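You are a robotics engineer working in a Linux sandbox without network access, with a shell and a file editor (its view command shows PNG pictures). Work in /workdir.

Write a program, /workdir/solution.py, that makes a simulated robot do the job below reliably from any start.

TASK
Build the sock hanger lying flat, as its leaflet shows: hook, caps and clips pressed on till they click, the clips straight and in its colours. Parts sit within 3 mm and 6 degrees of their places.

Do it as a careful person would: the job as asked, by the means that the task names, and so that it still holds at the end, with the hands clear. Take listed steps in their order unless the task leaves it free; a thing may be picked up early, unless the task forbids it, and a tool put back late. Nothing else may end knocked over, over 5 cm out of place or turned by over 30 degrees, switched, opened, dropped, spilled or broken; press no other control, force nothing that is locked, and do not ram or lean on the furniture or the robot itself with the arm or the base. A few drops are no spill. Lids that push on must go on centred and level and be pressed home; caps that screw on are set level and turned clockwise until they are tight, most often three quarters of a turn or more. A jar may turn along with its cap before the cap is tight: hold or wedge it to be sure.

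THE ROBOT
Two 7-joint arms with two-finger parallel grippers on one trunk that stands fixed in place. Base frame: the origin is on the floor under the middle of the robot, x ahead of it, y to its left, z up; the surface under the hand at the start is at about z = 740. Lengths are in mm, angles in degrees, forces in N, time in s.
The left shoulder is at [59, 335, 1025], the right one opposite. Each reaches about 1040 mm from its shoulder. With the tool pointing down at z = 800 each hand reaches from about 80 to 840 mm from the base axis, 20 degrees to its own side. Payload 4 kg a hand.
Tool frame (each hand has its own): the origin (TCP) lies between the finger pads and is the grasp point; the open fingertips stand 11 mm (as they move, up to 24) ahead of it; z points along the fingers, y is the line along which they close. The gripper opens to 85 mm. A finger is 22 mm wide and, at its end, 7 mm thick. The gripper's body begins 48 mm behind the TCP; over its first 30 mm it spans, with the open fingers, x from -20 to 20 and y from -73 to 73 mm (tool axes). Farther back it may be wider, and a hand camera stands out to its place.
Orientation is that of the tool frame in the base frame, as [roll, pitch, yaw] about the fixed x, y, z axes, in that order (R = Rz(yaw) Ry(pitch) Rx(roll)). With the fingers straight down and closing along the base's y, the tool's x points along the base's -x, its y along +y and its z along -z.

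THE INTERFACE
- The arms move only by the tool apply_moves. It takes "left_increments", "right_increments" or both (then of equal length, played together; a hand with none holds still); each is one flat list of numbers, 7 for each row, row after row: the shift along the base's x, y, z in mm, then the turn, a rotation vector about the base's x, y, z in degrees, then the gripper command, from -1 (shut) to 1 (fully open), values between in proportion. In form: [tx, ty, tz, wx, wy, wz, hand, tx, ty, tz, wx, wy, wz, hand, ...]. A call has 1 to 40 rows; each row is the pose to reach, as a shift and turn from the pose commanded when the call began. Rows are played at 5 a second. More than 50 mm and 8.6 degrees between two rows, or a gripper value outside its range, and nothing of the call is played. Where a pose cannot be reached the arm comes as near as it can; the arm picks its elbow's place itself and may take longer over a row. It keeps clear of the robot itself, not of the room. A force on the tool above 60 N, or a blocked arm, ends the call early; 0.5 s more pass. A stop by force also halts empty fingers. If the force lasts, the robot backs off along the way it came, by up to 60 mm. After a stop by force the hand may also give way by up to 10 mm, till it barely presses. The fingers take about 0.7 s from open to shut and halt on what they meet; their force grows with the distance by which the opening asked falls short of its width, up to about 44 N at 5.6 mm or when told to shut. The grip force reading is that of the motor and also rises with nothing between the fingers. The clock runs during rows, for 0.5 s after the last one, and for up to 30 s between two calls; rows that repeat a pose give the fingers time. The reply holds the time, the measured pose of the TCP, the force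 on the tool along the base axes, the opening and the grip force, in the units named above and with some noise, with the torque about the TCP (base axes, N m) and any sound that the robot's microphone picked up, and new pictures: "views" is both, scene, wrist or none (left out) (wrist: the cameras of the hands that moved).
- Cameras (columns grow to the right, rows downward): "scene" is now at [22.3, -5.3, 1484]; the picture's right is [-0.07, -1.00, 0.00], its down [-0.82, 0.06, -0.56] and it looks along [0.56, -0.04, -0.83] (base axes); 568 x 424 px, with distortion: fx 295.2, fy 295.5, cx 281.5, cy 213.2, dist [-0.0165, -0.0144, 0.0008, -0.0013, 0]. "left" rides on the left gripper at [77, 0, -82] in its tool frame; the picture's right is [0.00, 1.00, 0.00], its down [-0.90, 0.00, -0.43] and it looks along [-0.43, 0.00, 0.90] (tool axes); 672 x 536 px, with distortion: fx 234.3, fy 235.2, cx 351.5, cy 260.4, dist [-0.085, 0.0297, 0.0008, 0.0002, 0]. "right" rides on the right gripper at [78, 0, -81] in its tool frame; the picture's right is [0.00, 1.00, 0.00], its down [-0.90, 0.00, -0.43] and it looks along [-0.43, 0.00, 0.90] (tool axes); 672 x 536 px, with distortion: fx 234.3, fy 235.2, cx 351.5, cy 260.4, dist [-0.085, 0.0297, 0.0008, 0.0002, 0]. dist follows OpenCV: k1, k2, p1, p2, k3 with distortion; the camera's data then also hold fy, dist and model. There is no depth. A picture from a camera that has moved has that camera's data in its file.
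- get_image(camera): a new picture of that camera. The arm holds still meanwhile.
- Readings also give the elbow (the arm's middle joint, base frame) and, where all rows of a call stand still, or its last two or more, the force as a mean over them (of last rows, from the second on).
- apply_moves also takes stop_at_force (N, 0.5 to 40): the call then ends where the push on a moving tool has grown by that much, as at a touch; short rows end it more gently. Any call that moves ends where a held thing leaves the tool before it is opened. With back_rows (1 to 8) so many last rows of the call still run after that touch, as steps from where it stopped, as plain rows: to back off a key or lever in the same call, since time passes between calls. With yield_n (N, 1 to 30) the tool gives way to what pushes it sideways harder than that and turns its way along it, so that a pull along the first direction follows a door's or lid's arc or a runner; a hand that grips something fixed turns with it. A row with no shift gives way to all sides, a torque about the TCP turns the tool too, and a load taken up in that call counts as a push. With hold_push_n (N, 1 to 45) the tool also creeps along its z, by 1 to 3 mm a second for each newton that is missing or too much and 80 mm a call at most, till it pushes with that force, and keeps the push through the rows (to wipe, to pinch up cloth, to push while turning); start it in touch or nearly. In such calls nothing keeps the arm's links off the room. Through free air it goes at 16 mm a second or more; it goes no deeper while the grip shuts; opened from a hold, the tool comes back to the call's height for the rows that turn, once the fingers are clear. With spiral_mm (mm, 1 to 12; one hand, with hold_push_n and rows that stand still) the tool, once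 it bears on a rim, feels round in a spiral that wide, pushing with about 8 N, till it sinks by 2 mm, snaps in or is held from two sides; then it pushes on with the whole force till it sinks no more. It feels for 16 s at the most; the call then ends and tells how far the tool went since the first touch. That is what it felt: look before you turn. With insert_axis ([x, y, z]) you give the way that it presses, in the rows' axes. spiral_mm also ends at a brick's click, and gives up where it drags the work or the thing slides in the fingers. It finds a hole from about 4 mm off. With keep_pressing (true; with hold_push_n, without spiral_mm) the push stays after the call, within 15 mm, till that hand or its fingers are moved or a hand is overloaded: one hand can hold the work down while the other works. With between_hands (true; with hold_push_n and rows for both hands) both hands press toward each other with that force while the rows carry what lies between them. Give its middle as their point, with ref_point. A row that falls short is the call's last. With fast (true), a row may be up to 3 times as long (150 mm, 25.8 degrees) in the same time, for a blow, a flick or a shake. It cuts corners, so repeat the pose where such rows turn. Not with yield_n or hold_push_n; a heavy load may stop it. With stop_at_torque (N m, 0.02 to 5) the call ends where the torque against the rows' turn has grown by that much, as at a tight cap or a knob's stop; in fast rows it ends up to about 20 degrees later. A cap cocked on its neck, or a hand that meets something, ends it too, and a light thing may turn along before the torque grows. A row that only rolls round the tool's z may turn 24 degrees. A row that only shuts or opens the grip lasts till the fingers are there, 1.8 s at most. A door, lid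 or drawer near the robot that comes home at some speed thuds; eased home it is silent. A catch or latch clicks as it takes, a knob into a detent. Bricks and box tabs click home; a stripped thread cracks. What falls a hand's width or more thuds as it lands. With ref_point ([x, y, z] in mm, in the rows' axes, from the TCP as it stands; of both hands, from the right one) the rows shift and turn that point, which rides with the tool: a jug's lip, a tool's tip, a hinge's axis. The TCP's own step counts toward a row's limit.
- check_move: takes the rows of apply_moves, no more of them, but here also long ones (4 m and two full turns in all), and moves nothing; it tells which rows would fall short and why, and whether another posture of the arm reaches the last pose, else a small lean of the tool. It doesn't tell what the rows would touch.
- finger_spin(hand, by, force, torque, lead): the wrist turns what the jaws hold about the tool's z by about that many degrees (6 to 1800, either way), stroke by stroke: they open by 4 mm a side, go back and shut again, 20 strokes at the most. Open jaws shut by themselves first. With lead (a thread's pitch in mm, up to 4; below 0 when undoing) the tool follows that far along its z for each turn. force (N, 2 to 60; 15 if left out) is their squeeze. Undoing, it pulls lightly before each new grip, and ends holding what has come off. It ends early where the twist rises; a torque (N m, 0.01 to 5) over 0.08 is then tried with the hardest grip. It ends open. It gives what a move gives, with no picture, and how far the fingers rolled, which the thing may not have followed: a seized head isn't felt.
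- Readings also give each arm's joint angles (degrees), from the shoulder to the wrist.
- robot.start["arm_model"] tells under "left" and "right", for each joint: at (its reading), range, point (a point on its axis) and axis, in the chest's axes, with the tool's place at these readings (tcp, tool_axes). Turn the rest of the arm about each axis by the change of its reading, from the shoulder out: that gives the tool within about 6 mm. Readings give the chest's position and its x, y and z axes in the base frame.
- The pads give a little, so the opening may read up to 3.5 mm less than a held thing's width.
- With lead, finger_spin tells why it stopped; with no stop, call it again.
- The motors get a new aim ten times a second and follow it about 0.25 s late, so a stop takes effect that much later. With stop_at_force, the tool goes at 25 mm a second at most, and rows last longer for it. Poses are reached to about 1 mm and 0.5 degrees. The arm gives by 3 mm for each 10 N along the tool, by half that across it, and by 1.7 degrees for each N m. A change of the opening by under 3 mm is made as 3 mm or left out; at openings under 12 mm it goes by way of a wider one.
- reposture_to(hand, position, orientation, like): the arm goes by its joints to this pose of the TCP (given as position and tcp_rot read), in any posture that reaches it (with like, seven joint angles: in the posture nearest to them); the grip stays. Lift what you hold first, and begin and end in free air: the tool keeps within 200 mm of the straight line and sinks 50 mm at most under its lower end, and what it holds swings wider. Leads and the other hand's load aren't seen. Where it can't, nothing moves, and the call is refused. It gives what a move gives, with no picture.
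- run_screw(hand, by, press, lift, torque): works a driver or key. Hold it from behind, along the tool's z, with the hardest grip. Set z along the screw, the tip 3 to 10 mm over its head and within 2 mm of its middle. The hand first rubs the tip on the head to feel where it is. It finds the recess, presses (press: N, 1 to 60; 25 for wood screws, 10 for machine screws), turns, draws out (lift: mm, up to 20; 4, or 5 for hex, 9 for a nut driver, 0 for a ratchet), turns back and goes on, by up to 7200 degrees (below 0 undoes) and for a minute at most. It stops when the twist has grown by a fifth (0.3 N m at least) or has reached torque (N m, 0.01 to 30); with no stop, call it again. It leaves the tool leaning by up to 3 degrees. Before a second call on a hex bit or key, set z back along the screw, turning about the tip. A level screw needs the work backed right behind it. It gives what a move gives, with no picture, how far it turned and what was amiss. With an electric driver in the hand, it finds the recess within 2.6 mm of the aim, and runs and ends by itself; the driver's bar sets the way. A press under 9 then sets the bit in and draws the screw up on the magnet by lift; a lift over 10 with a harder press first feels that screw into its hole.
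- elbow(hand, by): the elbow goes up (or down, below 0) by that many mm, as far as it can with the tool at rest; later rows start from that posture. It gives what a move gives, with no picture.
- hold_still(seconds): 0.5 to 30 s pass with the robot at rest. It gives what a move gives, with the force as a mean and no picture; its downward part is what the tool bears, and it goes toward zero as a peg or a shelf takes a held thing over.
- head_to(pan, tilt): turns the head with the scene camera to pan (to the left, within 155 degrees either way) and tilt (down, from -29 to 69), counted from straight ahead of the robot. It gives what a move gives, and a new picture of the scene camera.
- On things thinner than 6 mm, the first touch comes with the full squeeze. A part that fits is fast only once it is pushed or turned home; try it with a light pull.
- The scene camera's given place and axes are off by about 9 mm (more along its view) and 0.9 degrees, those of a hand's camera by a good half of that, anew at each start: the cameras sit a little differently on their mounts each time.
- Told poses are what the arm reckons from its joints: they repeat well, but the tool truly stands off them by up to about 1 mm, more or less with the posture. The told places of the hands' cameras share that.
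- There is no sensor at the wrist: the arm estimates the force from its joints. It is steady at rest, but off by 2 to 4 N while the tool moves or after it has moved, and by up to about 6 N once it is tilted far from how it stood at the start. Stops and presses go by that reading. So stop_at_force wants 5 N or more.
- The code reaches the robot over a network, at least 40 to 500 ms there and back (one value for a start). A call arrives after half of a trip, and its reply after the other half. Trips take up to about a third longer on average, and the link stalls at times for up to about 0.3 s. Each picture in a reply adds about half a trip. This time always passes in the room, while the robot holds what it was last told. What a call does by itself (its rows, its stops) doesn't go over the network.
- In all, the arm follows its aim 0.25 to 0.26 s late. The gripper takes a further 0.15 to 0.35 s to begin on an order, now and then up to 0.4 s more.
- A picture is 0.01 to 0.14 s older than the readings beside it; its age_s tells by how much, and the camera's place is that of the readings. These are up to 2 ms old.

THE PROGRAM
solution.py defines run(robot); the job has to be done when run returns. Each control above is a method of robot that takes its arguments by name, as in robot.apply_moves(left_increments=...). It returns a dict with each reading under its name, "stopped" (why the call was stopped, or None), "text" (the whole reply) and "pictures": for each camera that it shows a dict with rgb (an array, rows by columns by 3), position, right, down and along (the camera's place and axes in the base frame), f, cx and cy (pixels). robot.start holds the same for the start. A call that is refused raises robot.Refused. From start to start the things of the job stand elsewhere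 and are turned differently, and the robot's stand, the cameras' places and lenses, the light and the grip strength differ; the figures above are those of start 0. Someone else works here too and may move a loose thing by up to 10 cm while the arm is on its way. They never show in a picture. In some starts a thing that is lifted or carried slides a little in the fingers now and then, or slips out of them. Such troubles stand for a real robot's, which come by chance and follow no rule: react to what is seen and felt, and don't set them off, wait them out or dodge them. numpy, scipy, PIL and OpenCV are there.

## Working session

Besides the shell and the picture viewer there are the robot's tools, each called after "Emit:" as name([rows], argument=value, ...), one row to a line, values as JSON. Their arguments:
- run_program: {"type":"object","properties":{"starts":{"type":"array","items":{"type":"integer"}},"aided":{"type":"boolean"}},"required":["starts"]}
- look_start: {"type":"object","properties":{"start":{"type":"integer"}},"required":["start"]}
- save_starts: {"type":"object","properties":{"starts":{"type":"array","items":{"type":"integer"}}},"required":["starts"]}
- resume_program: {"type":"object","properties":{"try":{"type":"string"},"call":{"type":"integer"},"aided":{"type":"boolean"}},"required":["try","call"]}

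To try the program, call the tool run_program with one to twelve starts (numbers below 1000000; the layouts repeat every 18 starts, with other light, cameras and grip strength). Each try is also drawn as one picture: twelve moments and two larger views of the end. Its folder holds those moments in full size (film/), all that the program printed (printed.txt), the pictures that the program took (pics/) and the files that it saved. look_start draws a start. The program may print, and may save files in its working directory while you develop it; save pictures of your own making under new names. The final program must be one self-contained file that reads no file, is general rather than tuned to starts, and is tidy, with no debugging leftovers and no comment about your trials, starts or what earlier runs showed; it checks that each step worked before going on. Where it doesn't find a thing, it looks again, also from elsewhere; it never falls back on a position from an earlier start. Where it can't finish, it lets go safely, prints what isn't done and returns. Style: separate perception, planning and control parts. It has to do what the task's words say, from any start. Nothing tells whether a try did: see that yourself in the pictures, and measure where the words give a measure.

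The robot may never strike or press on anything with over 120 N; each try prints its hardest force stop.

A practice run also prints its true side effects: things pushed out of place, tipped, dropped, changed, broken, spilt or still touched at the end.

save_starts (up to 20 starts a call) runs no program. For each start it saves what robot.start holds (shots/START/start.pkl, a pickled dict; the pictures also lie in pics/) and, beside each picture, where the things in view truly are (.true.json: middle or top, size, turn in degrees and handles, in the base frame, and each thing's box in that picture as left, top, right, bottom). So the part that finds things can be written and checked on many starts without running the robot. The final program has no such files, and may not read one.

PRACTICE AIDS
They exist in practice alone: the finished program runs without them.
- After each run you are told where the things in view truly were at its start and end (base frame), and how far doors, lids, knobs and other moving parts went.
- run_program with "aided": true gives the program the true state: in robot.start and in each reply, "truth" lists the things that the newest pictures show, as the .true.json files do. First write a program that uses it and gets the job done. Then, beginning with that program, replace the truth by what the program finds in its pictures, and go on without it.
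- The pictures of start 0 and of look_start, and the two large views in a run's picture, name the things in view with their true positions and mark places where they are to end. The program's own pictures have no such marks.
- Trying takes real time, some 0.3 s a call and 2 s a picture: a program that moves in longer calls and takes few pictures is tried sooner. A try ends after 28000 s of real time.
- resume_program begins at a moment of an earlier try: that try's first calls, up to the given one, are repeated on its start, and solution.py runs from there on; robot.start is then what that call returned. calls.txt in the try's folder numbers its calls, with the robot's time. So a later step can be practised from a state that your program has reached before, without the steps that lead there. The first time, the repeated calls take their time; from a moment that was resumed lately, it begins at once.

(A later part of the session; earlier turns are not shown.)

```bash
cd /workdir && ./lg 024_start12 92 112; echo; ./lg 024_start12 700 735; echo; ./lg 024_start13 505 520; echo; ./lg 024_start14 276 312; ./lg 024_start14 g INSPECTED; W=900 ./lg 024_start14 1147 1147
```

```text
< next_plan Plan(right G(yellow clip r0 [593.5 -1.5 748.6 h-3.2] s0.64 tool[568.0 -0.0 776.0 y-3.2 p8.0 r-0.0] w18.0 o44.0) -> [640.7 -219.1 748.6 h0.0]) (0.2s)
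> look_at yellow clip r0 [593.5 -1.5 748.6 h-3.2] s0.64 -3.21
 #45 90s r 4 [541.1 1.9 838.2 y-3.2 p11.9 r-0.1] F [ 0. -1. -1.] w85.2
 #46 picture 047_right
 observe view47 [551.52 0.88 755.59] 110 (1.8s)
 fresh yellow clip r0 [593.4 -1.2 748.6 h-3.2] s0.69 moved [-0.01 0.22 0. ]
< next_plan Plan(right G(yellow clip r0 [593.4 -1.2 748.6 h-3.2] s0.69 tool[568.0 0.2 776.0 y-3.2 p8.0 r-0.0] w18.0 o44.0) -> [640.7 -219.1 748.6 h0.0]) (0.2s)
> pick G(yellow clip r0 [593.4 -1.2 748.6 h-3.2] s0.69 tool[568.0 0.2 776.0 y-3.2 p8.0 r-0.0] w18.0 o44.0)
 #47 94s r 5 [568.8 0.4 799.9 y-3.3 p8.2 r-0.0] F [ 0. -2. -1.] w44.4
 #48 96s r 7 [568.6 0.2 779.4 y-3.3 p8.3 r-0.2] F [-1. -1. 5.] w44.4 s8
 #49 97s r 2 [568.0 0.3 781.8 y-3.3 p8.1 r-0.2] F [ 0. -0. -0.] w44.4
 #50 98s r 5 [568.2 0.8 779.1 y-3.0 p8.0 r-0.2] F [-1. -1. 6.] w44.4 s8
 !! TROUBLE the fingers met something at the yellow clip
> recover
 #51 100s r 4 [568.3 0.3 812.9 y-2.9 p7.8 r0.2] F [ 2. 0. -1.] w44.4
 > review
 #52 101s r 4 [578.1 -15.2 941.0 y-0.1 p9.8 r0.1] F [ 1. 0. -1.] w84.8
 #53 picture 054_right
 track frame 0.99 [639.8 -14.5 748.6 h0.0] moved [0.1 0.0 0.0 h0.0]
 track frame 0.99 [639.8 -14.5 748.6 h0.0] moved [0.0 0.0 0.0 h-0.0]

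 #362 615s r 5 [635.7 -266.5 837.4 y0.8 p12.1 r-0.0] F [-0. -1. -2.] w85.2
 #363 picture 364_right
 observe view364 [ 646.14 -266.42 755.59] 110 (0.3s)
 fresh blue clip r0 [687.8 -266.7 748.6 h0.3] s0.85 moved [-0.3 -0.7 0. ]
< next_plan Plan(right G(blue clip r0 [687.8 -266.7 748.6 h0.3] s0.85 tool[661.4 -266.8 777.0 y0.3 p12.0 r-0.0] w18.6 o34.6) -> <the frame's clip 3>) (0.0s)
> pick G(blue clip r0 [687.8 -266.7 748.6 h0.3] s0.85 tool[661.4 -266.8 777.0 y0.3 p12.0 r-0.0] w18.6 o34.6)
 #364 618s r 5 [662.0 -266.7 800.6 y0.4 p11.9 r-0.1] F [-0. -1. -0.] w34.4
 #365 619s r 7 [661.4 -266.2 776.3 y0.4 p11.9 r-0.1] F [ 1. -1. -0.] w34.4 s8
 #366 621s r 1 [661.2 -267.2 776.4 y0.4 p11.9 r0.0] F [ 1. -1. -0.] w0.0
 !! TROUBLE the fingers missed the blue clip
> recover
 #367 622s r 4 [661.5 -267.1 816.8 y0.4 p11.9 r-0.1] F [ 0. 1. -3.] w0.0
 > review
 #368 624s r 8 [580.8 -14.6 941.4 y0.2 p10.0 r0.2] F [-1. -2. -0.] w85.2
 #369 picture 370_right
 track frame 0.96 [642.2 -14.8 748.6 h0.3] moved [0.1 0.0 0.0 h0.0]
 track bar 0.94 [545.0 -13.9 748.6 h0.3] moved [1.7 -0.1 0.0 h0.1]
 track frame 0.96 [642.2 -14.8 748.6 h0.3] moved [0.0 0.0 0.0 h-0.0]
 track bar 0.94 [545.0 -13.9 748.6 h0.3] moved [-0.0 0.0 0.0 h-0.0]
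 observe view370 [602.09 -15.03 748.59] 240 (0.3s)
 #370 627s r 8 [662.3 -267.7 874.2 y-0.1 p11.9 r0.2] F [-0. -0. -1.] w85.2
 #371 picture 372_right
 observe view372 [ 661.2 -267.2 748.59] 170 (0.3s)
 new blue clip r0 [733.9 -337.0 748.6 h-2.6] s0.81
 gone blue clip r0 [687.8 -266.7 748.6 h0.3] s0.85
< next_plan Plan(right G(yellow clip r0 [420.9 -256.7 748.6 h-141.1] s0.79 tool[441.4 -240.1 777.0 y-141.1 p12.0 r-0.0] w18.6 o34.6) -> <the frame's clip 2>) (0.0s)
> look_at yellow clip r0 [420.9 -256.7 748.6 h-141.1] s0.79 -141.09
 #372 632s r 19 [461.2 -223.6 838.1 y-141.2 p12.3 r-0.0] F [ 0. -1. 0.] w85.2
 #373 picture 374_right
 observe view374 [ 453.54 -230.29 755.59] 110 (0.3s)
 fresh yellow clip r0 [422.6 -256.2 748.6 h-141.8] s0.76 moved [1.79 0.45 0. ]
< next_plan Plan(right G(yellow clip r0 [422.6 -256.2 748.6 h-141.8] s0.76 tool[443.4 -239.9 777.0 y-141.8 p12.0 r-0.0] w18.6 o34.6) -> <the frame's clip 2>) (0.0s)
> pick G(yellow clip r0 [422.6 -256.2 748.6 h-141.8] s0.76 tool[443.4 -239.9 777.0 y-141.8 p12.0 r-0.0] w18.6 o34.6)

> look_at blue clip r0 [616.7 152.1 h162.1] s0.88 162.05
 #259 526s l 3 [617.0 -4.6 879.8 y1.2 p11.6 r-0.5] F [-0. -0. -0.] w85.0
 #260 529s l reposture_to [617.2 -4.7 879.5 y1.2 p11.6 r-0.5] F [ 0. 0. -1.] w85.0
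 #261 534s l 20 [656.2 108.2 846.5 y-158.0 p12.0 r-0.2] F [ 1. 0. -0.] w85.0
 #262 536s l 6 [666.4 135.7 838.2 y162.0 p12.0 r0.3] F [-1. -1. 1.] w85.0
 #263 picture 264_left
 observe view264 [656.62 139.17 756.25] 110 (0.2s)
 fresh blue clip r0 [616.4 151.7 h162.4] s0.87 moved [-0.28 -0.38 0. ]
< next_plan Plan(left G(blue clip r0 [616.4 151.7 h162.4] s0.87 tool[641.6 143.8 777.6 y162.4 p12.0 r-0.0] w18.6 o34.6) -> <the frame's clip 3>) (0.0s)
> pick G(blue clip r0 [616.4 151.7 h162.4] s0.87 tool[641.6 143.8 777.6 y162.4 p12.0 r-0.0] w18.6 o34.6)
 !! TROUBLE the left arm finds no way
> recover
 #264 539s l 2 [666.3 135.9 838.0 y162.2 p12.0 r-0.0] F [-0. -0. 1.] w35.1
 > review
 #265 544s l 20 [598.9 -67.2 922.3 y-39.6 p10.4 r-0.0] F [-0. 0. -0.] w85.0

> look_at teal bar r0 [476.4 78.7 746.7 h173.1 t10.3] s0.83 -96.91
 #150 339s r 15 [473.7 61.3 935.4 y-97.3 p11.9 r0.1] F [ 0. -1. 1.] w85.1
 #151 picture 152_right
 observe view152 [475.46 78.62 751.6 ] 110 (1.6s)
 fresh teal bar r0 [477.1 78.7 746.7 h173.6 t10.3] s0.93 moved [0.75 0.09 0.04]
< next_plan Plan(right G(teal bar r0 [477.1 78.7 746.7 h173.6 t10.3] s0.93 tool[472.0 80.6 775.9 y-96.4 p8.0 r-0.0] w28.4 o54.4) -> [593.1 -11.7 748.9 h0.9]) (0.1s)
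> pick G(teal bar r0 [477.1 78.7 746.7 h173.6 t10.3] s0.93 tool[472.0 80.6 775.9 y-96.4 p8.0 r-0.0] w28.4 o54.4)
 #152 344s r 7 [471.3 79.9 799.1 y-96.4 p7.8 r-0.0] F [-1. -0. 0.] w54.4
 #153 346s r 7 [471.9 80.6 775.6 y-96.4 p7.8 r0.1] F [-1. 0. 0.] w54.4 s8
 #154 348s r 1 [471.8 80.6 775.7 y-96.4 p7.8 r-0.0] F [-0. -0. 1.] w0.0 STOP e tool
 !! TROUBLE the fingers missed the teal bar
> recover
 #155 350s r 4 [472.1 80.6 815.8 y-96.4 p7.8 r0.1] F [-2. 0. -0.] w0.0
 > review
 #156 354s r 14 [627.8 -11.4 942.2 y-0.1 p10.1 r0.0] F [ 0. -0. -0.] w85.1
 #157 picture 158_right
 track frame 0.98 [689.8 -10.3 748.9 h1.0] moved [0.7 -0.2 0.0 h0.1]
 track frame 0.98 [689.8 -10.3 748.9 h1.0] moved [0.0 -0.0 0.0 h-0.0]
 observe view158 [649.05 -10.78 748.93] 240 (2.0s)
 #158 358s r 6 [472.7 80.7 874.8 y-0.1 p11.8 r-0.2] F [-0. 0. 0.] w85.1
 #159 picture 160_right
 observe view160 [471.8 80.6 748.93] 170 (1.6s)
 fresh teal bar r0 [459.9 80.5 739.9 h178.9] s0.90 moved [-17.22 1.78 -6.79]
< next_plan Plan(right G(teal bar r0 [459.9 80.5 739.9 h178.9] s0.90 tool[455.4 82.0 766.9 y-91.1 p8.0 r-0.0] w27.0 o43.0) -> [593.8 -12.0 748.9 h1.0]) (0.1s)
> look_at teal bar r0 [459.9 80.5 739.9 h178.9] s0.90 -91.09
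 #160 364s r 13 [459.7 64.2 928.9 y-91.1 p11.9 r-0.0] F [-0. -1. -1.] w85.1
 #161 picture 162_right
 observe view162 [459.88 80.52 744.93] 110 (1.4s)
 fresh teal bar r0 [460.9 81.1 739.9 h179.1] s0.92 moved [1.03 0.59 0. ]
< next_plan Plan(right G(teal bar r0 [460.9 81.1 739.9 h179.1] s0.92 tool[456.4 82.6 766.9 y-90.9 p8.0 r-0.0] w27.0 o43.0) -> [593.8 -12.0 748.9 h1.0]) (0.1s)
> pick G(teal bar r0 [460.9 81.1 739.9 h179.1] s0.92 tool[456.4 82.6 766.9 y-90.9 p8.0 r-0.0] w27.0 o43.0)
 #162 369s r 7 [456.2 83.0 790.9 y-90.6 p8.2 r0.1] F [-0. 1. 0.] w43.2
 #163 371s r 7 [456.0 82.6 766.7 y-91.2 p8.2 r0.1] F [-1. -0. 0.] w43.2 s8
 #164 373s r 1 [456.4 82.8 767.2 y-91.2 p8.1 r0.1] F [-1. -0. 0.] w26.8
1147:INSPECTED hook 0.1 0.3 h-1.4; left link 0.3 1.1 h-0.3; frame's left cap 0.3 0.1 h0.0; frame's clip 1 0.2 0.5 h-0.2; frame's clip 2 0.2 0.1 h-0.4; frame's clip 3 0.5 
1199:INSPECTED hook 0.1 0.3 h-1.5; left link 0.1 0.4 h0.9; frame's left cap 0.2 0.0 h-0.0; frame's clip 1 0.2 0.4 h-0.3; frame's clip 2 0.3 0.1 h-0.5; frame's clip 3 0.5 
INSPECTED hook 0.1 0.3 h-1.4; left link 0.3 1.1 h-0.3; frame's left cap 0.3 0.1 h0.0; frame's clip 1 0.2 0.5 h-0.2; frame's clip 2 0.2 0.1 h-0.4; frame's clip 3 0.5 -0.5 h0.2; right link 0.0 0.5 h-1.4; frame's right cap 0.2 -0.1 h-0.0; frame's clip 4 0.4 0.6 h0.5; frame's clip 5 0.0 0.1 h-0.2; frame's clip 6 0.2 -0.2 h0.4; bar's right cap 0.3 -0.0 h0.0; bar's clip 4 0.6 0.7 h0.1; bar's clip 5 0.4 0.5 h-0.4; bar's clip 6 0.6 0.0 h-0.3; bar's left cap 0.4 0.2 h-0.0; bar's clip 1 0.7 0.2 h-0.8; bar's clip 2 0.5 -0.2 h-0.0; bar's clip 3 0.6 -0.5 h-0.2; bar 1.1 1.4 h-0.0
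```

Emit:
run_program(starts=[33,34,35,36,39,28], aided=true)

```text
start 33: the program ran to its end; ended at 1060 s after 597 calls; force stops 0; side effects: none; picture: runs/025_start33/film.png
truly, at the start (base frame, mm): white hanger frame middle [548.0, -13.0, 760.0], turned -86.0 degrees; teal hanger bar middle [420.0, -38.0, 760.0], turned -90.0 degrees; grey hanger link middle [749.0, 365.0, 752.0], turned 64.0 degrees; grey hanger link middle [669.0, -450.0, 755.0], turned -151.0 degrees; teal hanger hook middle [663.0, -277.0, 756.0], turned -134.0 degrees; black press cap middle [666.0, -9.0, 755.0], turned 121.0 degrees; black press cap middle [716.0, 171.0, 755.0], turned 76.0 degrees; black press cap middle [715.0, -74.0, 755.0], turned -86.0 degrees; black press cap middle [753.0, -103.0, 746.0], turned 145.0 degrees; red hanger clip middle [529.0, 401.0, 756.0], turned 11.0 degrees; yellow hanger clip middle [405.0, -336.0, 756.0], turned 84.0 degrees; blue hanger clip middle [423.0, 166.0, 756.0], turned -107.0 degrees; blue hanger clip middle [520.0, -343.0, 756.0], turned -90.0 degrees; yellow hanger clip middle [413.0, -455.0, 756.0], turned 72.0 degrees; red hanger clip middle [569.0, 196.0, 756.0], turned 112.0 degrees; blue hanger clip middle [467.0, -260.0, 756.0], turned -60.0 degrees
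truly, at the end (base frame, mm): white hanger frame middle [619.0, -42.0, 760.0], turned -90.0 degrees; teal hanger bar middle [501.0, -42.0, 761.0], turned -90.0 degrees; grey hanger link middle [545.0, 108.0, 766.0], turned -91.0 degrees; grey hanger link middle [544.0, -192.0, 766.0], turned -90.0 degrees; teal hanger hook middle [676.0, -43.0, 756.0], turned -90.0 degrees; black press cap middle [592.0, -192.0, 770.0], turned 120.0 degrees; black press cap middle [497.0, 108.0, 770.0], turned 76.0 degrees; black press cap middle [594.0, 108.0, 770.0], turned -57.0 degrees; black press cap middle [496.0, -192.0, 770.0], turned 164.0 degrees; red hanger clip middle [559.0, -157.0, 756.0], turned -90.0 degrees; yellow hanger clip middle [559.0, -111.0, 756.0], turned -91.0 degrees; blue hanger clip middle [559.0, -19.0, 756.0], turned -90.0 degrees; blue hanger clip middle [462.0, -157.0, 756.0], turned -90.0 degrees; yellow hanger clip middle [462.0, -65.0, 756.0], turned -90.0 degrees; red hanger clip middle [560.0, 73.0, 756.0], turned -90.0 degrees; blue hanger clip middle [559.0, -65.0, 756.0], turned -91.0 degrees
Trouble: the right arm was stopped: stopped in row 7 (right hand): the held thing left the tool; the commanded pose is now the measured one
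The sock hanger is built.

start 34: the program ran to its end; ended at 984 s after 592 calls; force stops 0; side effects: none; picture: runs/025_start34/film.png
truly, at the start (base frame, mm): white hanger frame middle [711.0, -111.0, 760.0], turned -90.0 degrees; teal hanger bar middle [525.0, -112.0, 760.0], turned -90.0 degrees; grey hanger link middle [819.0, 221.0, 755.0], turned -30.0 degrees; grey hanger link middle [820.0, -526.0, 755.0], turned -89.0 degrees; teal hanger hook middle [787.0, -348.0, 756.0], turned 105.0 degrees; black press cap middle [843.0, 75.0, 746.0], turned 121.0 degrees; black press cap middle [784.0, 325.0, 755.0], turned -142.0 degrees; black press cap middle [861.0, -203.0, 746.0], turned -158.0 degrees; black press cap middle [777.0, -268.0, 755.0], turned 90.0 degrees; red hanger clip middle [515.0, 240.0, 756.0], turned 119.0 degrees; yellow hanger clip middle [464.0, -193.0, 749.0], turned -82.0 degrees; blue hanger clip middle [627.0, 245.0, 756.0], turned -5.0 degrees; blue hanger clip middle [588.0, -549.0, 757.0], turned -6.0 degrees; yellow hanger clip middle [520.0, -508.0, 756.0], turned 117.0 degrees; red hanger clip middle [614.0, -15.0, 756.0], turned -176.0 degrees; blue hanger clip middle [578.0, -191.0, 756.0], turned 21.0 degrees
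truly, at the end (base frame, mm): white hanger frame middle [723.0, -109.0, 760.0], turned -90.0 degrees; teal hanger bar middle [605.0, -110.0, 761.0], turned -90.0 degrees; grey hanger link middle [648.0, 40.0, 766.0], turned -90.0 degrees; grey hanger link middle [650.0, -259.0, 766.0], turned -90.0 degrees; teal hanger hook middle [781.0, -110.0, 756.0], turned -90.0 degrees; black press cap middle [697.0, 40.0, 770.0], turned 122.0 degrees; black press cap middle [600.0, 40.0, 770.0], turned -141.0 degrees; black press cap middle [602.0, -260.0, 770.0], turned -160.0 degrees; black press cap middle [698.0, -260.0, 770.0], turned 90.0 degrees; red hanger clip middle [567.0, -41.0, 756.0], turned -89.0 degrees; yellow hanger clip middle [567.0, -133.0, 756.0], turned -90.0 degrees; blue hanger clip middle [663.0, -87.0, 756.0], turned -89.0 degrees; blue hanger clip middle [568.0, -225.0, 756.0], turned -90.0 degrees; yellow hanger clip middle [663.0, -41.0, 756.0], turned -89.0 degrees; red hanger clip middle [663.0, 5.0, 756.0], turned -90.0 degrees; blue hanger clip middle [663.0, -132.0, 756.0], turned -90.0 degrees
The sock hanger is built.

start 35: the program ran to its end; ended at 1233 s after 684 calls; force stops 0; side effects: none; picture: runs/025_start35/film.png
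truly, at the start (base frame, mm): white hanger frame middle [665.0, 35.0, 760.0], turned -90.0 degrees; teal hanger bar middle [497.0, 11.0, 760.0], turned -105.0 degrees; grey hanger link middle [806.0, 415.0, 753.0], turned -106.0 degrees; grey hanger link middle [898.0, -227.0, 746.0], turned -121.0 degrees; teal hanger hook middle [725.0, -382.0, 756.0], turned 91.0 degrees; black press cap middle [769.0, 259.0, 755.0], turned -116.0 degrees; black press cap middle [804.0, 337.0, 746.0], turned -173.0 degrees; black press cap middle [707.0, -196.0, 755.0], turned -119.0 degrees; black press cap middle [799.0, -57.0, 746.0], turned -121.0 degrees; red hanger clip middle [497.0, 290.0, 756.0], turned 169.0 degrees; yellow hanger clip middle [475.0, -248.0, 756.0], turned -101.0 degrees; blue hanger clip middle [593.0, 173.0, 756.0], turned -163.0 degrees; blue hanger clip middle [580.0, -404.0, 756.0], turned 155.0 degrees; yellow hanger clip middle [419.0, -348.0, 749.0], turned -101.0 degrees; red hanger clip middle [597.0, 333.0, 756.0], turned 164.0 degrees; blue hanger clip middle [597.0, -20.0, 756.0], turned 17.0 degrees
truly, at the end (base frame, mm): white hanger frame middle [675.0, 37.0, 760.0], turned -90.0 degrees; teal hanger bar middle [558.0, 36.0, 761.0], turned -90.0 degrees; grey hanger link middle [603.0, 187.0, 766.0], turned 91.0 degrees; grey hanger link middle [601.0, -113.0, 766.0], turned -89.0 degrees; teal hanger hook middle [733.0, 37.0, 756.0], turned -90.0 degrees; black press cap middle [650.0, 187.0, 770.0], turned -117.0 degrees; black press cap middle [555.0, 186.0, 770.0], turned -172.0 degrees; black press cap middle [648.0, -113.0, 770.0], turned -119.0 degrees; black press cap middle [553.0, -114.0, 770.0], turned -122.0 degrees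; red hanger clip middle [615.0, -78.0, 756.0], turned -90.0 degrees; yellow hanger clip middle [520.0, 13.0, 756.0], turned -91.0 degrees; blue hanger clip middle [603.0, -57.0, 756.0], turned -90.0 degrees; blue hanger clip middle [616.0, 61.0, 756.0], turned -91.0 degrees; yellow hanger clip middle [520.0, 59.0, 756.0], turned -91.0 degrees; red hanger clip middle [616.0, 152.0, 756.0], turned -90.0 degrees; blue hanger clip middle [615.0, 14.0, 756.0], turned -90.0 degrees
Trouble: the left arm was stopped: stopped in row 17 (left hand): the held thing left the tool; the commanded pose is now the measured one
Trouble: the left arm was stopped: stopped in row 7 (left hand): the held thing left the tool; the commanded pose is now the measured one
Trouble: the fingers missed the blue clip
Trouble: the fingers missed the blue clip
Trouble: the fingers missed the blue clip
Trouble: the fingers missed the blue clip
Trouble: the fingers missed the blue clip
Trouble: the fingers missed the blue clip
Trouble: the fingers missed the blue clip
Trouble: the fingers missed the blue clip
Trouble: the fingers missed the blue clip
Trouble: the fingers missed the blue clip
Trouble: the fingers missed the blue clip
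Trouble: the fingers missed the blue clip
Trouble: the fingers missed the blue clip
Stopped: too much went wrong
Not done: the bar's clip 6

start 36: the program ran to its end; ended at 1305 s after 721 calls; force stops 0; side effects: none; picture: runs/025_start36/film.png
truly, at the start (base frame, mm): white hanger frame middle [515.0, -15.0, 760.0], turned -90.0 degrees; teal hanger bar middle [329.0, -15.0, 760.0], turned -90.0 degrees; grey hanger link middle [610.0, 408.0, 755.0], turned -35.0 degrees; grey hanger link middle [555.0, -405.0, 755.0], turned -90.0 degrees; teal hanger hook middle [631.0, -113.0, 756.0], turned -53.0 degrees; black press cap middle [505.0, 447.0, 746.0], turned 147.0 degrees; black press cap middle [661.0, 118.0, 746.0], turned -161.0 degrees; black press cap middle [606.0, -205.0, 755.0], turned 31.0 degrees; black press cap middle [738.0, -378.0, 746.0], turned 84.0 degrees; red hanger clip middle [416.0, 39.0, 756.0], turned 10.0 degrees; yellow hanger clip middle [262.0, -233.0, 749.0], turned -78.0 degrees; blue hanger clip middle [425.0, 160.0, 756.0], turned -135.0 degrees; blue hanger clip middle [387.0, -307.0, 756.0], turned 175.0 degrees; yellow hanger clip middle [490.0, -242.0, 756.0], turned -25.0 degrees; red hanger clip middle [430.0, 360.0, 756.0], turned -90.0 degrees; blue hanger clip middle [301.0, -347.0, 756.0], turned 85.0 degrees
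truly, at the end (base frame, mm): white hanger frame middle [524.0, -24.0, 760.0], turned -90.0 degrees; teal hanger bar middle [405.0, -24.0, 761.0], turned -90.0 degrees; grey hanger link middle [450.0, 126.0, 766.0], turned -90.0 degrees; grey hanger link middle [449.0, -173.0, 766.0], turned -90.0 degrees; teal hanger hook middle [582.0, -23.0, 756.0], turned -87.0 degrees; black press cap middle [402.0, 126.0, 770.0], turned -103.0 degrees; black press cap middle [500.0, 126.0, 770.0], turned -101.0 degrees; black press cap middle [497.0, -174.0, 770.0], turned 60.0 degrees; black press cap middle [400.0, -174.0, 770.0], turned 84.0 degrees; red hanger clip middle [367.0, -93.0, 756.0], turned -90.0 degrees; yellow hanger clip middle [367.0, -1.0, 756.0], turned -90.0 degrees; blue hanger clip middle [465.0, -1.0, 756.0], turned -90.0 degrees; blue hanger clip middle [367.0, -138.0, 756.0], turned -90.0 degrees; yellow hanger clip middle [464.0, -93.0, 756.0], turned -90.0 degrees; red hanger clip middle [463.0, -139.0, 756.0], turned -90.0 degrees; blue hanger clip middle [368.0, 92.0, 756.0], turned -91.0 degrees
Trouble: the right arm was stopped: stopped in row 5 (right hand): the held thing left the tool; the commanded pose is now the measured one
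Trouble: the left arm was stopped: stopped in row 3 (left hand): the held thing left the tool; the commanded pose is now the measured one
Trouble: the left arm was stopped: stopped in row 8 (left hand): the held thing left the tool; the commanded pose is now the measured one
The sock hanger is built.

start 39: the program ran to its end; ended at 999 s after 591 calls; force stops 0; side effects: none; picture: runs/025_start39/film.png
truly, at the start (base frame, mm): white hanger frame middle [666.0, 85.0, 760.0], turned -90.0 degrees; teal hanger bar middle [488.0, 124.0, 760.0], turned -89.0 degrees; grey hanger link middle [763.0, 501.0, 755.0], turned 147.0 degrees; grey hanger link middle [850.0, -178.0, 746.0], turned -66.0 degrees; teal hanger hook middle [725.0, -259.0, 756.0], turned -23.0 degrees; black press cap middle [807.0, 179.0, 746.0], turned -172.0 degrees; black press cap middle [730.0, 288.0, 755.0], turned 8.0 degrees; black press cap middle [663.0, -229.0, 755.0], turned -169.0 degrees; black press cap middle [808.0, -357.0, 746.0], turned -81.0 degrees; red hanger clip middle [457.0, 415.0, 756.0], turned -1.0 degrees; yellow hanger clip middle [546.0, 152.0, 756.0], turned 158.0 degrees; blue hanger clip middle [636.0, 312.0, 756.0], turned 123.0 degrees; blue hanger clip middle [498.0, -137.0, 756.0], turned -77.0 degrees; yellow hanger clip middle [441.0, -331.0, 756.0], turned -133.0 degrees; red hanger clip middle [580.0, 460.0, 756.0], turned -90.0 degrees; blue hanger clip middle [493.0, -77.0, 756.0], turned 106.0 degrees
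truly, at the end (base frame, mm): white hanger frame middle [677.0, 83.0, 760.0], turned -90.0 degrees; teal hanger bar middle [559.0, 81.0, 761.0], turned -89.0 degrees; grey hanger link middle [602.0, 232.0, 766.0], turned 90.0 degrees; grey hanger link middle [605.0, -68.0, 766.0], turned -90.0 degrees; teal hanger hook middle [735.0, 83.0, 756.0], turned -90.0 degrees; black press cap middle [553.0, 231.0, 770.0], turned -168.0 degrees; black press cap middle [650.0, 232.0, 770.0], turned 10.0 degrees; black press cap middle [653.0, -68.0, 770.0], turned -168.0 degrees; black press cap middle [557.0, -69.0, 770.0], turned -29.0 degrees; red hanger clip middle [619.0, -33.0, 756.0], turned -89.0 degrees; yellow hanger clip middle [618.0, 13.0, 756.0], turned -89.0 degrees; blue hanger clip middle [519.0, 196.0, 756.0], turned -89.0 degrees; blue hanger clip middle [618.0, 59.0, 756.0], turned -90.0 degrees; yellow hanger clip middle [521.0, 58.0, 756.0], turned -89.0 degrees; red hanger clip middle [520.0, 150.0, 756.0], turned -89.0 degrees; blue hanger clip middle [617.0, 105.0, 756.0], turned -90.0 degrees
Trouble: the right arm was stopped: stopped in row 6 (right hand): the held thing left the tool; the commanded pose is now the measured one
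The sock hanger is built.

start 28: the program ran to its end; ended at 885 s after 533 calls; force stops 0; side effects: none; picture: runs/025_start28/film.png
truly, at the start (base frame, mm): white hanger frame middle [665.0, 35.0, 760.0], turned -90.0 degrees; teal hanger bar middle [479.0, 35.0, 760.0], turned -90.0 degrees; grey hanger link middle [773.0, 480.0, 754.0], turned -71.0 degrees; grey hanger link middle [758.0, -413.0, 753.0], turned 75.0 degrees; teal hanger hook middle [834.0, -217.0, 747.0], turned -142.0 degrees; black press cap middle [745.0, 304.0, 755.0], turned -25.0 degrees; black press cap middle [825.0, 202.0, 746.0], turned -53.0 degrees; black press cap middle [800.0, -19.0, 746.0], turned 57.0 degrees; black press cap middle [717.0, -206.0, 755.0], turned 111.0 degrees; red hanger clip middle [602.0, 216.0, 756.0], turned 8.0 degrees; yellow hanger clip middle [456.0, -301.0, 756.0], turned -46.0 degrees; blue hanger clip middle [545.0, 297.0, 756.0], turned 18.0 degrees; blue hanger clip middle [563.0, -81.0, 756.0], turned -41.0 degrees; yellow hanger clip middle [505.0, -409.0, 756.0], turned -152.0 degrees; red hanger clip middle [600.0, 416.0, 756.0], turned 1.0 degrees; blue hanger clip middle [482.0, -218.0, 756.0], turned -98.0 degrees
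truly, at the end (base frame, mm): white hanger frame middle [676.0, 35.0, 760.0], turned -91.0 degrees; teal hanger bar middle [559.0, 37.0, 761.0], turned -91.0 degrees; grey hanger link middle [606.0, 186.0, 766.0], turned -91.0 degrees; grey hanger link middle [599.0, -114.0, 766.0], turned 89.0 degrees; teal hanger hook middle [734.0, 33.0, 756.0], turned -91.0 degrees; black press cap middle [654.0, 185.0, 770.0], turned -26.0 degrees; black press cap middle [558.0, 187.0, 770.0], turned -52.0 degrees; black press cap middle [551.0, -113.0, 770.0], turned 85.0 degrees; black press cap middle [647.0, -115.0, 770.0], turned 109.0 degrees; red hanger clip middle [619.0, 151.0, 756.0], turned -91.0 degrees; yellow hanger clip middle [618.0, 105.0, 756.0], turned -91.0 degrees; blue hanger clip middle [616.0, 13.0, 756.0], turned -91.0 degrees; blue hanger clip middle [617.0, 59.0, 756.0], turned -91.0 degrees; yellow hanger clip middle [520.0, 15.0, 756.0], turned -91.0 degrees; red hanger clip middle [614.0, -79.0, 756.0], turned -91.0 degrees; blue hanger clip middle [518.0, -77.0, 756.0], turned -91.0 degrees
The sock hanger is built.
```

```bash
cd /workdir && ./sm 025_start35 0 70 | cut -c1-150
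```

```text
99:blue clip r0 [586 12 h107] [y-72 p8 r-0] w18 o44) -> [640 -168 h0]
127:blue clip r0 [603 140 h-73] [y106 p8 r-0] w18 o44) -> [628 -228 h0]
154:teal hook r0 [759 -381 h-179] [y0 p8 r-0] w51 o77) -> [518 -96 h0]
181:teal hook r0 [517 -96 h0] [y0 p12 r-0] w15 o31) -> <the hook>
198: > press_with_fingertips <the hook>
225:teal bar r0 [492 11 h-15] [y74 p8 r-0] w27 o53) -> [544 35 h0]
256:grey link r0 [898 -227 740 h149] [y-33 p31 r10] w12 o28) -> [718 -252 h-30]
283:grey link r0 [717 -251 h150] [y-29 p12 r-0] w12 o28) -> <the right link>
324:grey link r0 [804 414 746 h163 t5] [y-16 p8 r-0] w12 o38) -> [610 419 h0]
333: !! TROUBLE  row 17 (left hand): the held thing left the tool
358:grey link r0 [699 433 h91] [y-88 p8 r-0] w12 o38) -> [694 431 h0]
381:grey link r0 [694 431 h0] [y0 p12 r-0] w12 o28) -> <the left link>
420:black cap r0 [768 258 h0] [y-0 p12 r-0] w16 o32) -> <the frame's left cap>
455:black cap r0 [803 336 740 h0] [y-0 p12 r-0] w16 o32) -> <the bar's left cap>
492:black cap r0 [706 -195 h0] [y-0 p12 r-0] w16 o32) -> <the frame's right cap>
529:black cap r0 [798 -57 740 h0] [y-0 p28 r-0] w16 o32) -> <the bar's right cap>
567:yellow clip r0 [446 218 h176] [y176 p12 r-0] w18 o34) -> <the frame's clip 2>
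605:red clip r0 [587 300 h-106] [y-106 p12 r-0] w18 o34) -> <the frame's clip 1>
640:red clip r0 [490 257 h-101] [y-101 p12 r-0] w18 o34) -> <the frame's clip 6>
679:blue clip r0 [639 -168 h0] [y0 p12 r-0] w18 o34) -> <the frame's clip 4>
717:yellow clip r0 [420 -188 h-178] [y-178 p12 r-0] w18 o34) -> <the frame's clip 5>
759:blue clip r0 [626 -229 h0] [y0 p20 r-0] w18 o34) -> <the frame's clip 3>
766: !! TROUBLE  row 7 (left hand): the held thing left the tool
792:blue clip r0 [566 -434 h-115] [y-115 p12 r-0] w18 o34) -> <the frame's clip 3>
827:yellow clip r0 [508 -254 h-11] [y-11 p4 r-0] w18 o34) -> <the bar's clip 4>
864:red clip r0 [639 -283 h103] [y103 p12 r-0] w18 o34) -> <the bar's clip 5>
900:yellow clip r2 [432 -316 h79 t90] [y79 p0 r-0] w14 o40) -> [556 -166 754 h0 t36]
925:yellow clip r0 [556 -168 h1] [y1 p12 r-0] w18 o34) -> <the bar's clip 3>
963:blue clip r0 [481 437 h19] [y19 p4 r-0] w18 o34) -> <the bar's clip 1>
998:red clip r2 [643 497 h7 t90] [y7 p0 r-0] w14 o40) -> [640 457 754 h0 t36]
1023:red clip r0 [640 455 h1] [y1 p12 r-0] w18 o34) -> <the bar's clip 2>
1050:> search ([592 -58 755]) <function Builder.search.<locals>.<lambda> at 0x7fd68d207240>
1061:blue clip r0 [635 -56 750 h0 t7] [y0 p8 r-0] w16 o42)
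1065: !! TROUBLE the fingers missed the blue clip
1089:blue clip r0 [635 -56 750 h0 t6] [y0 p8 r-0] w15 o41)
1093: !! TROUBLE the fingers missed the blue clip
1117:blue clip r0 [635 -56 750 h0 t6] [y0 p8 r-0] w15 o41)
1121: !! TROUBLE the fingers missed the blue clip
1145:blue clip r0 [635 -56 750 h0 t6] [y0 p8 r-0] w15 o41)
1149: !! TROUBLE the fingers missed the blue clip
1173:blue clip r0 [635 -56 750 h0 t6] [y0 p8 r-0] w15 o41)
1177: !! TROUBLE the fingers missed the blue clip
1201:blue clip r0 [635 -56 750 h0 t6] [y0 p8 r-0] w15 o41)
1205: !! TROUBLE the fingers missed the blue clip
1229:blue clip r0 [635 -56 750 h0 t6] [y0 p8 r-0] w15 o41)
1233: !! TROUBLE the fingers missed the blue clip
1257:blue clip r0 [635 -56 750 h0 t6] [y0 p8 r-0] w15 o41)
1261: !! TROUBLE the fingers missed the blue clip
1285:blue clip r0 [635 -56 750 h0 t6] [y0 p8 r-0] w15 o41)
1289: !! TROUBLE the fingers missed the blue clip
1313:blue clip r0 [635 -56 750 h0 t6] [y0 p8 r-0] w15 o41)
1317: !! TROUBLE the fingers missed the blue clip
1341:blue clip r0 [635 -56 750 h0 t6] [y0 p8 r-0] w15 o41)
1345: !! TROUBLE the fingers missed the blue clip
1369:blue clip r0 [635 -56 750 h0 t6] [y0 p8 r-0] w15 o41)
1373: !! TROUBLE the fingers missed the blue clip
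1397:blue clip r0 [635 -56 750 h0 t6] [y0 p8 r-0] w15 o41)
1401: !! TROUBLE the fingers missed the blue clip
1402:!! TROUBLE too much went wrong
1406:END 684 calls 1232 s; cpu 104
```

View /workdir/runs/025_start35/film.png

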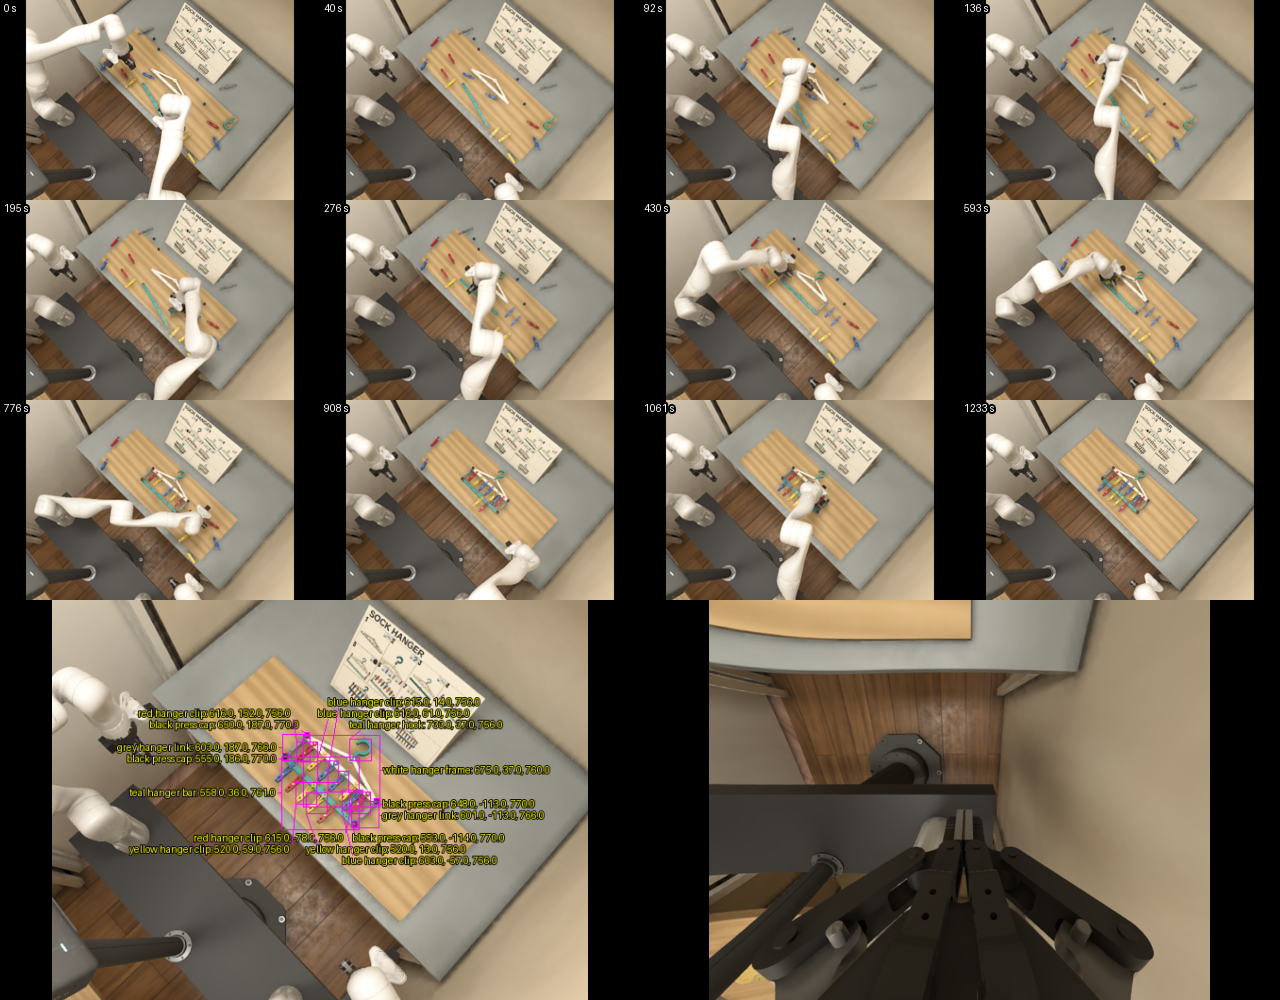

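```bash
cd /workdir && ./lg 025_start35 757 830; ./lg 025_start35 1046 1092
```

```text
< next_plan Plan(left G(blue clip r0 [626.8 -229.7 h0.6] s0.84 tool[597.6 -230.0 777.9 y0.6 p20.0 r-0.0] w18.6 o34.6) -> <the frame's clip 3>) (0.0s)
> pick G(blue clip r0 [626.8 -229.7 h0.6] s0.84 tool[597.6 -230.0 777.9 y0.6 p20.0 r-0.0] w18.6 o34.6)
 #403 770s l 6 [597.3 -229.6 802.2 y0.6 p20.3 r-0.0] F [-0. -1. -1.] w34.0
 #404 773s l 8 [597.6 -230.1 777.2 y0.6 p20.2 r0.0] F [-0. 0. -0.] w34.0 s8
 #405 774s l 1 [598.0 -230.2 777.5 y0.6 p20.2 r0.0] F [-0. 0. -0.] w18.4
 #406 776s l 6 [597.9 -230.2 819.9 y0.6 p20.2 r0.0] F [-0. -1. -1.] w18.4
> mount <the frame's clip 3>
 #407 778s l 11 [600.8 29.8 818.5 y0.6 p20.3 r-0.2] F [-1. 1. -1.] w0.0 STOP e tool
 !! TROUBLE the left arm was stopped: stopped in row 7 (left hand): the held thing left the tool
> recover
 #408 779s l 1 [600.8 30.0 818.6 y0.6 p20.3 r-0.2] F [ 0. 0. -0.] w0.0
 #409 780s l 2 [600.8 30.0 818.4 y0.6 p20.3 r-0.2] F [ 0. 0. -0.] w0.0
 > review
 #410 782s l 4 [584.7 34.3 942.3 y-0.0 p10.1 r-0.0] F [ 0. -1. -1.] w84.8
 #411 picture 412_left
 track frame 0.94 [645.5 35.1 h0.1] moved [-0.1 0.5 0.0 h0.0]
 track bar 0.96 [547.9 33.6 h0.1] moved [3.9 0.3 0.0 h-0.1]
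 track frame 0.94 [645.5 35.1 h0.1] moved [-0.0 -0.0 0.0 h-0.0]
 track bar 0.96 [547.9 33.7 h0.1] moved [0.0 0.0 0.0 h0.0]
 observe view412 [605.6 34.6 748.95] 240 (0.3s)
 new blue clip r0 [634.8 -59.4 h-0.9] s0.76
 #412 784s l 3 [602.2 30.3 875.2 y0.1 p11.8 r0.1] F [-0. -1. -1.] w84.8
 #413 picture 414_left
 observe view414 [600.8 29.8 748.95] 170 (0.3s)
< next_plan Plan(right G(blue clip r0 [566.2 -435.3 h-114.8] s0.75 tool[577.3 -411.3 777.3 y-114.8 p12.0 r-0.0] w18.6 o34.6) -> <the frame's clip 3>) (0.4s)
#414 788s l 13 [249.4 399.6 1000.0 y-0.2 p0.5 r-0.2] F [ 0. -0. -1.] w84.8
> look_at blue clip r0 [566.2 -435.3 h-114.8] s0.75 -114.78
 #415 792s r 17 [588.4 -387.1 838.5 y-114.9 p12.1 r0.2] F [0. 2. 1.] w85.2
 #416 picture 417_right
 observe view417 [ 583.8 -397.17 755.95] 110 (0.5s)
 fresh blue clip r0 [566.7 -434.8 h-115.0] s0.84 moved [0.46 0.5 0. ]
< next_plan Plan(right G(blue clip r0 [566.7 -434.8 h-115.0] s0.84 tool[577.8 -410.8 777.3 y-115.0 p12.0 r-0.0] w18.6 o34.6) -> <the frame's clip 3>) (0.3s)
> pick G(blue clip r0 [566.7 -434.8 h-115.0] s0.84 tool[577.8 -410.8 777.3 y-115.0 p12.0 r-0.0] w18.6 o34.6)
 #417 796s r 5 [577.9 -410.8 801.6 y-114.7 p11.8 r0.2] F [1. 1. 1.] w35.2
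 #418 798s r 8 [577.6 -411.1 777.0 y-115.1 p12.1 r-0.0] F [2. 2. 3.] w35.2 s8
 #419 799s r 1 [577.7 -411.1 777.2 y-115.1 p12.1 r-0.0] F [2. 2. 3.] w18.4
 #420 801s r 6 [577.8 -411.1 819.5 y-115.1 p12.1 r-0.0] F [1. 2. 2.] w18.4
> mount <the frame's clip 3>
 #421 806s r 19 [602.9 58.1 799.2 y-0.1 p12.3 r0.2] F [2. 2. 1.] w18.4
 #422 picture 423_right
 held blue clip r0 [629.2 58.1 771.4 h0.7 t0.6] s0.75 moved [ 0.09 -0.1 0.35] [0.09 0.68 0.63]
 track frame 0.90 [645.2 36.0 h0.2] moved [-0.3 0.9 0.0 h0.1]
 #423 808s r 2 [618.8 59.1 798.7 y-0.5 p12.7 r-0.2] F [2. 2. 0.] w18.4
 > thread [618.5 59.3 787.5 y-0.5 p12.8 r-0.1] [618.5 59.3 776.5 y-0.5 p12.8 r-0.1] 3
 #424 809s r 2 [618.5 59.0 788.2 y-0.5 p12.8 r-0.1] F [1. 0. 0.] w18.4
 #425 811s r 9 [619.1 59.7 778.3 y-0.6 p13.0 r-0.1] F [ 2. -1. 6.] w18.4 s8
 < thread True (0.0s)
 #426 812s r 3 [619.9 60.3 778.1 y-0.6 p13.2 r-0.1] F [-1. -1. 10.] w18.4 s8
 > press [632.5 59.65 763.53]
 #427 815s r 8 [619.9 60.3 777.2 y-0.5 p12.7 r-0.4] F [ 2. -0. 32.] w18.4 H32 HEARD snap
 #428 817s r 8 [620.4 61.0 778.5 y-0.5 p12.8 r-0.1] F [2. 1. 2.] w18.4 H2
 > fill <the frame's clip 3> blue clip r0 [645.1 59.0 h0.2] s0.84
 #429 818s r 1 [620.5 61.0 779.0 y-0.5 p12.8 r-0.1] F [2. 2. 1.] w28.1
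 #430 820s r 6 [621.0 60.8 816.8 y-0.5 p12.8 r-0.1] F [2. 2. 1.] w28.1
 #431 822s r 1 [620.3 61.6 816.4 y-0.5 p12.8 r-0.1] F [2. 2. 0.] w85.2
 #432 picture 433_right
 track frame 0.89 [646.9 37.8 h0.1] moved [1.7 1.8 0.0 h-0.1]
 seat the frame's clip 3 [-0.0 0.1 0.0 h-0.3]
< next_plan Plan(right G(yellow clip r0 [509.0 -255.3 h-11.2] s0.80 tool[486.1 -250.8 776.3 y-11.2 p4.0 r-0.0] w18.6 o34.6) -> <the bar's clip 4>) (0.5s)
> look_at yellow clip r0 [509.0 -255.3 h-11.2] s0.80 -11.17
 #433 826s r 9 [457.4 -244.8 838.6 y-11.2 p12.3 r0.1] F [ 1. 1. -0.] w85.2
 #434 picture 435_right
 observe view435 [ 467.79 -247.15 755.95] 110 (0.4s)
 fresh yellow clip r0 [508.2 -254.5 h-11.0] s0.62 moved [-0.75 0.77 0. ]
< next_plan Plan(right G(yellow clip r0 [508.2 -254.5 h-11.0] s0.62 tool[485.3 -250.1 776.3 y-11.0 p4.0 r-0.0] w18.6 o34.6) -> <the bar's clip 4>) (0.3s)
> pick G(yellow clip r0 [508.2 -254.5 h-11.0] s0.62 tool[485.3 -250.1 776.3 y-11.0 p4.0 r-0.0] w18.6 o34.6)
 #435 829s r 6 [485.7 -250.6 800.4 y-11.2 p4.0 r0.3] F [1. 3. 2.] w35.2
 #436 831s r 8 [484.7 -250.4 776.0 y-10.8 p3.9 r-0.2] F [-0. 2. 2.] w35.2 s8
 #437 833s r 1 [485.4 -250.1 776.5 y-10.8 p4.0 r-0.2] F [0. 1. 3.] w18.4
 #556 picture 557_left
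 track bar 0.94 [554.0 35.4 h-0.3] moved [0.8 -0.3 0.0 h-0.1]
 seat the bar's clip 2 [-0.5 -0.4 0.0 h-0.2]
> search ([592.82 -58.52 755.95]) <function Builder.search.<locals>.<lambda> at 0x7fd68d207240>
 #557 1050s l 11 [249.9 400.1 998.8 y-0.0 p0.3 r-0.1] F [ 1. -1. -2.] w84.8
 #558 1054s r 13 [592.9 -57.6 876.9 y0.0 p11.9 r0.2] F [2. 3. 2.] w84.8
 #559 picture 560_right
 observe view560 [592.82 -58.52 755.95] 170 (0.3s)
 fresh blue clip r0 [635.4 -56.2 750.2 h0.1 t7.1] s0.82 moved [0.61 3.46 1.25]
 < next_plan Plan(right G(blue clip r0 [635.4 -56.2 750.2 h0.1 t7.1] s0.82 tool[577.2 -56.6 789.5 y0.1 p8.0 r-0.0] w16.2 o42.2) -> [640.2 -168.8 h0.0]) (0.3s)
< search True (0.6s)
< next_plan Plan(right G(blue clip r0 [635.4 -56.2 750.2 h0.1 t7.1] s0.82 tool[577.2 -56.6 789.5 y0.1 p8.0 r-0.0] w16.2 o42.2) -> [640.2 -168.8 h0.0]) (0.3s)
> pick G(blue clip r0 [635.4 -56.2 750.2 h0.1 t7.1] s0.82 tool[577.2 -56.6 789.5 y0.1 p8.0 r-0.0] w16.2 o42.2)
 #560 1057s r 6 [576.9 -56.8 813.6 y0.1 p7.9 r-0.1] F [2. 2. 1.] w42.4
 #561 1059s r 8 [577.1 -57.0 789.6 y0.1 p7.9 r-0.1] F [0. 1. 2.] w42.4 s8
 #562 1060s r 1 [577.1 -57.0 789.9 y0.1 p7.9 r-0.1] F [0. 1. 2.] w0.0
 !! TROUBLE the fingers missed the blue clip
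> recover
 #563 1062s r 3 [577.1 -56.9 816.1 y0.1 p7.9 r-0.1] F [1. 2. 2.] w0.0
 > review
 #564 1064s r 5 [585.3 37.6 942.1 y0.1 p10.0 r-0.0] F [1. 2. 1.] w84.8
 #565 picture 566_right
 track frame 0.95 [649.3 37.5 h-0.3] moved [2.4 -0.2 0.0 h-0.4]
 track bar 0.93 [554.6 35.8 h-0.3] moved [0.6 0.3 0.0 h-0.0]
 track frame 0.95 [649.3 37.5 h-0.3] moved [-0.0 -0.1 0.0 h-0.0]
 track bar 0.93 [554.6 35.7 h-0.3] moved [-0.0 -0.1 0.0 h0.0]
 observe view566 [606.87 37.7 748.95] 240 (0.3s)
 #566 1066s r 4 [578.1 -57.6 875.0 y0.0 p11.9 r0.2] F [1. 2. 1.] w84.8
 #567 picture 568_right
 observe view568 [577.1 -57. 748.95] 170 (0.3s)
 fresh blue clip r0 [635.6 -56.3 750.2 h0.3 t6.8] s0.83 moved [-0.06 0.4 0.17]
< next_plan Plan(right G(blue clip r0 [635.6 -56.3 750.2 h0.3 t6.8] s0.83 tool[577.3 -56.6 789.6 y0.3 p8.0 r-0.0] w15.8 o41.8) -> [640.2 -168.8 h0.0]) (0.3s)
> look_at blue clip r0 [635.6 -56.3 750.2 h0.3 t6.8] s0.83 0.28
 #568 1068s r 2 [584.7 -56.5 844.3 y0.0 p11.9 r0.1] F [2. 2. 1.] w84.8
 #569 picture 570_right
 observe view570 [594.72 -56.54 762.16] 110 (0.3s)
 fresh blue clip r0 [635.4 -56.5 750.3 h0.2 t6.8] s0.78 moved [-0.21 -0.12 0.07]
< next_plan Plan(right G(blue clip r0 [635.4 -56.5 750.3 h0.2 t6.8] s0.78 tool[577.1 -56.7 789.6 y0.2 p8.0 r-0.0] w15.8 o41.8) -> [640.2 -168.8 h0.0]) (0.3s)
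> pick G(blue clip r0 [635.4 -56.5 750.3 h0.2 t6.8] s0.78 tool[577.1 -56.7 789.6 y0.2 p8.0 r-0.0] w15.8 o41.8)
 #570 1070s r 5 [577.0 -56.7 813.2 y0.5 p8.1 r-0.1] F [2. 2. 1.] w42.0
 #571 1073s r 7 [577.5 -56.6 789.5 y0.5 p8.1 r-0.1] F [1. 2. 2.] w42.0 s8
 #572 1074s r 1 [577.5 -56.7 789.6 y0.1 p8.1 r-0.1] F [2. 2. 3.] w0.0
```

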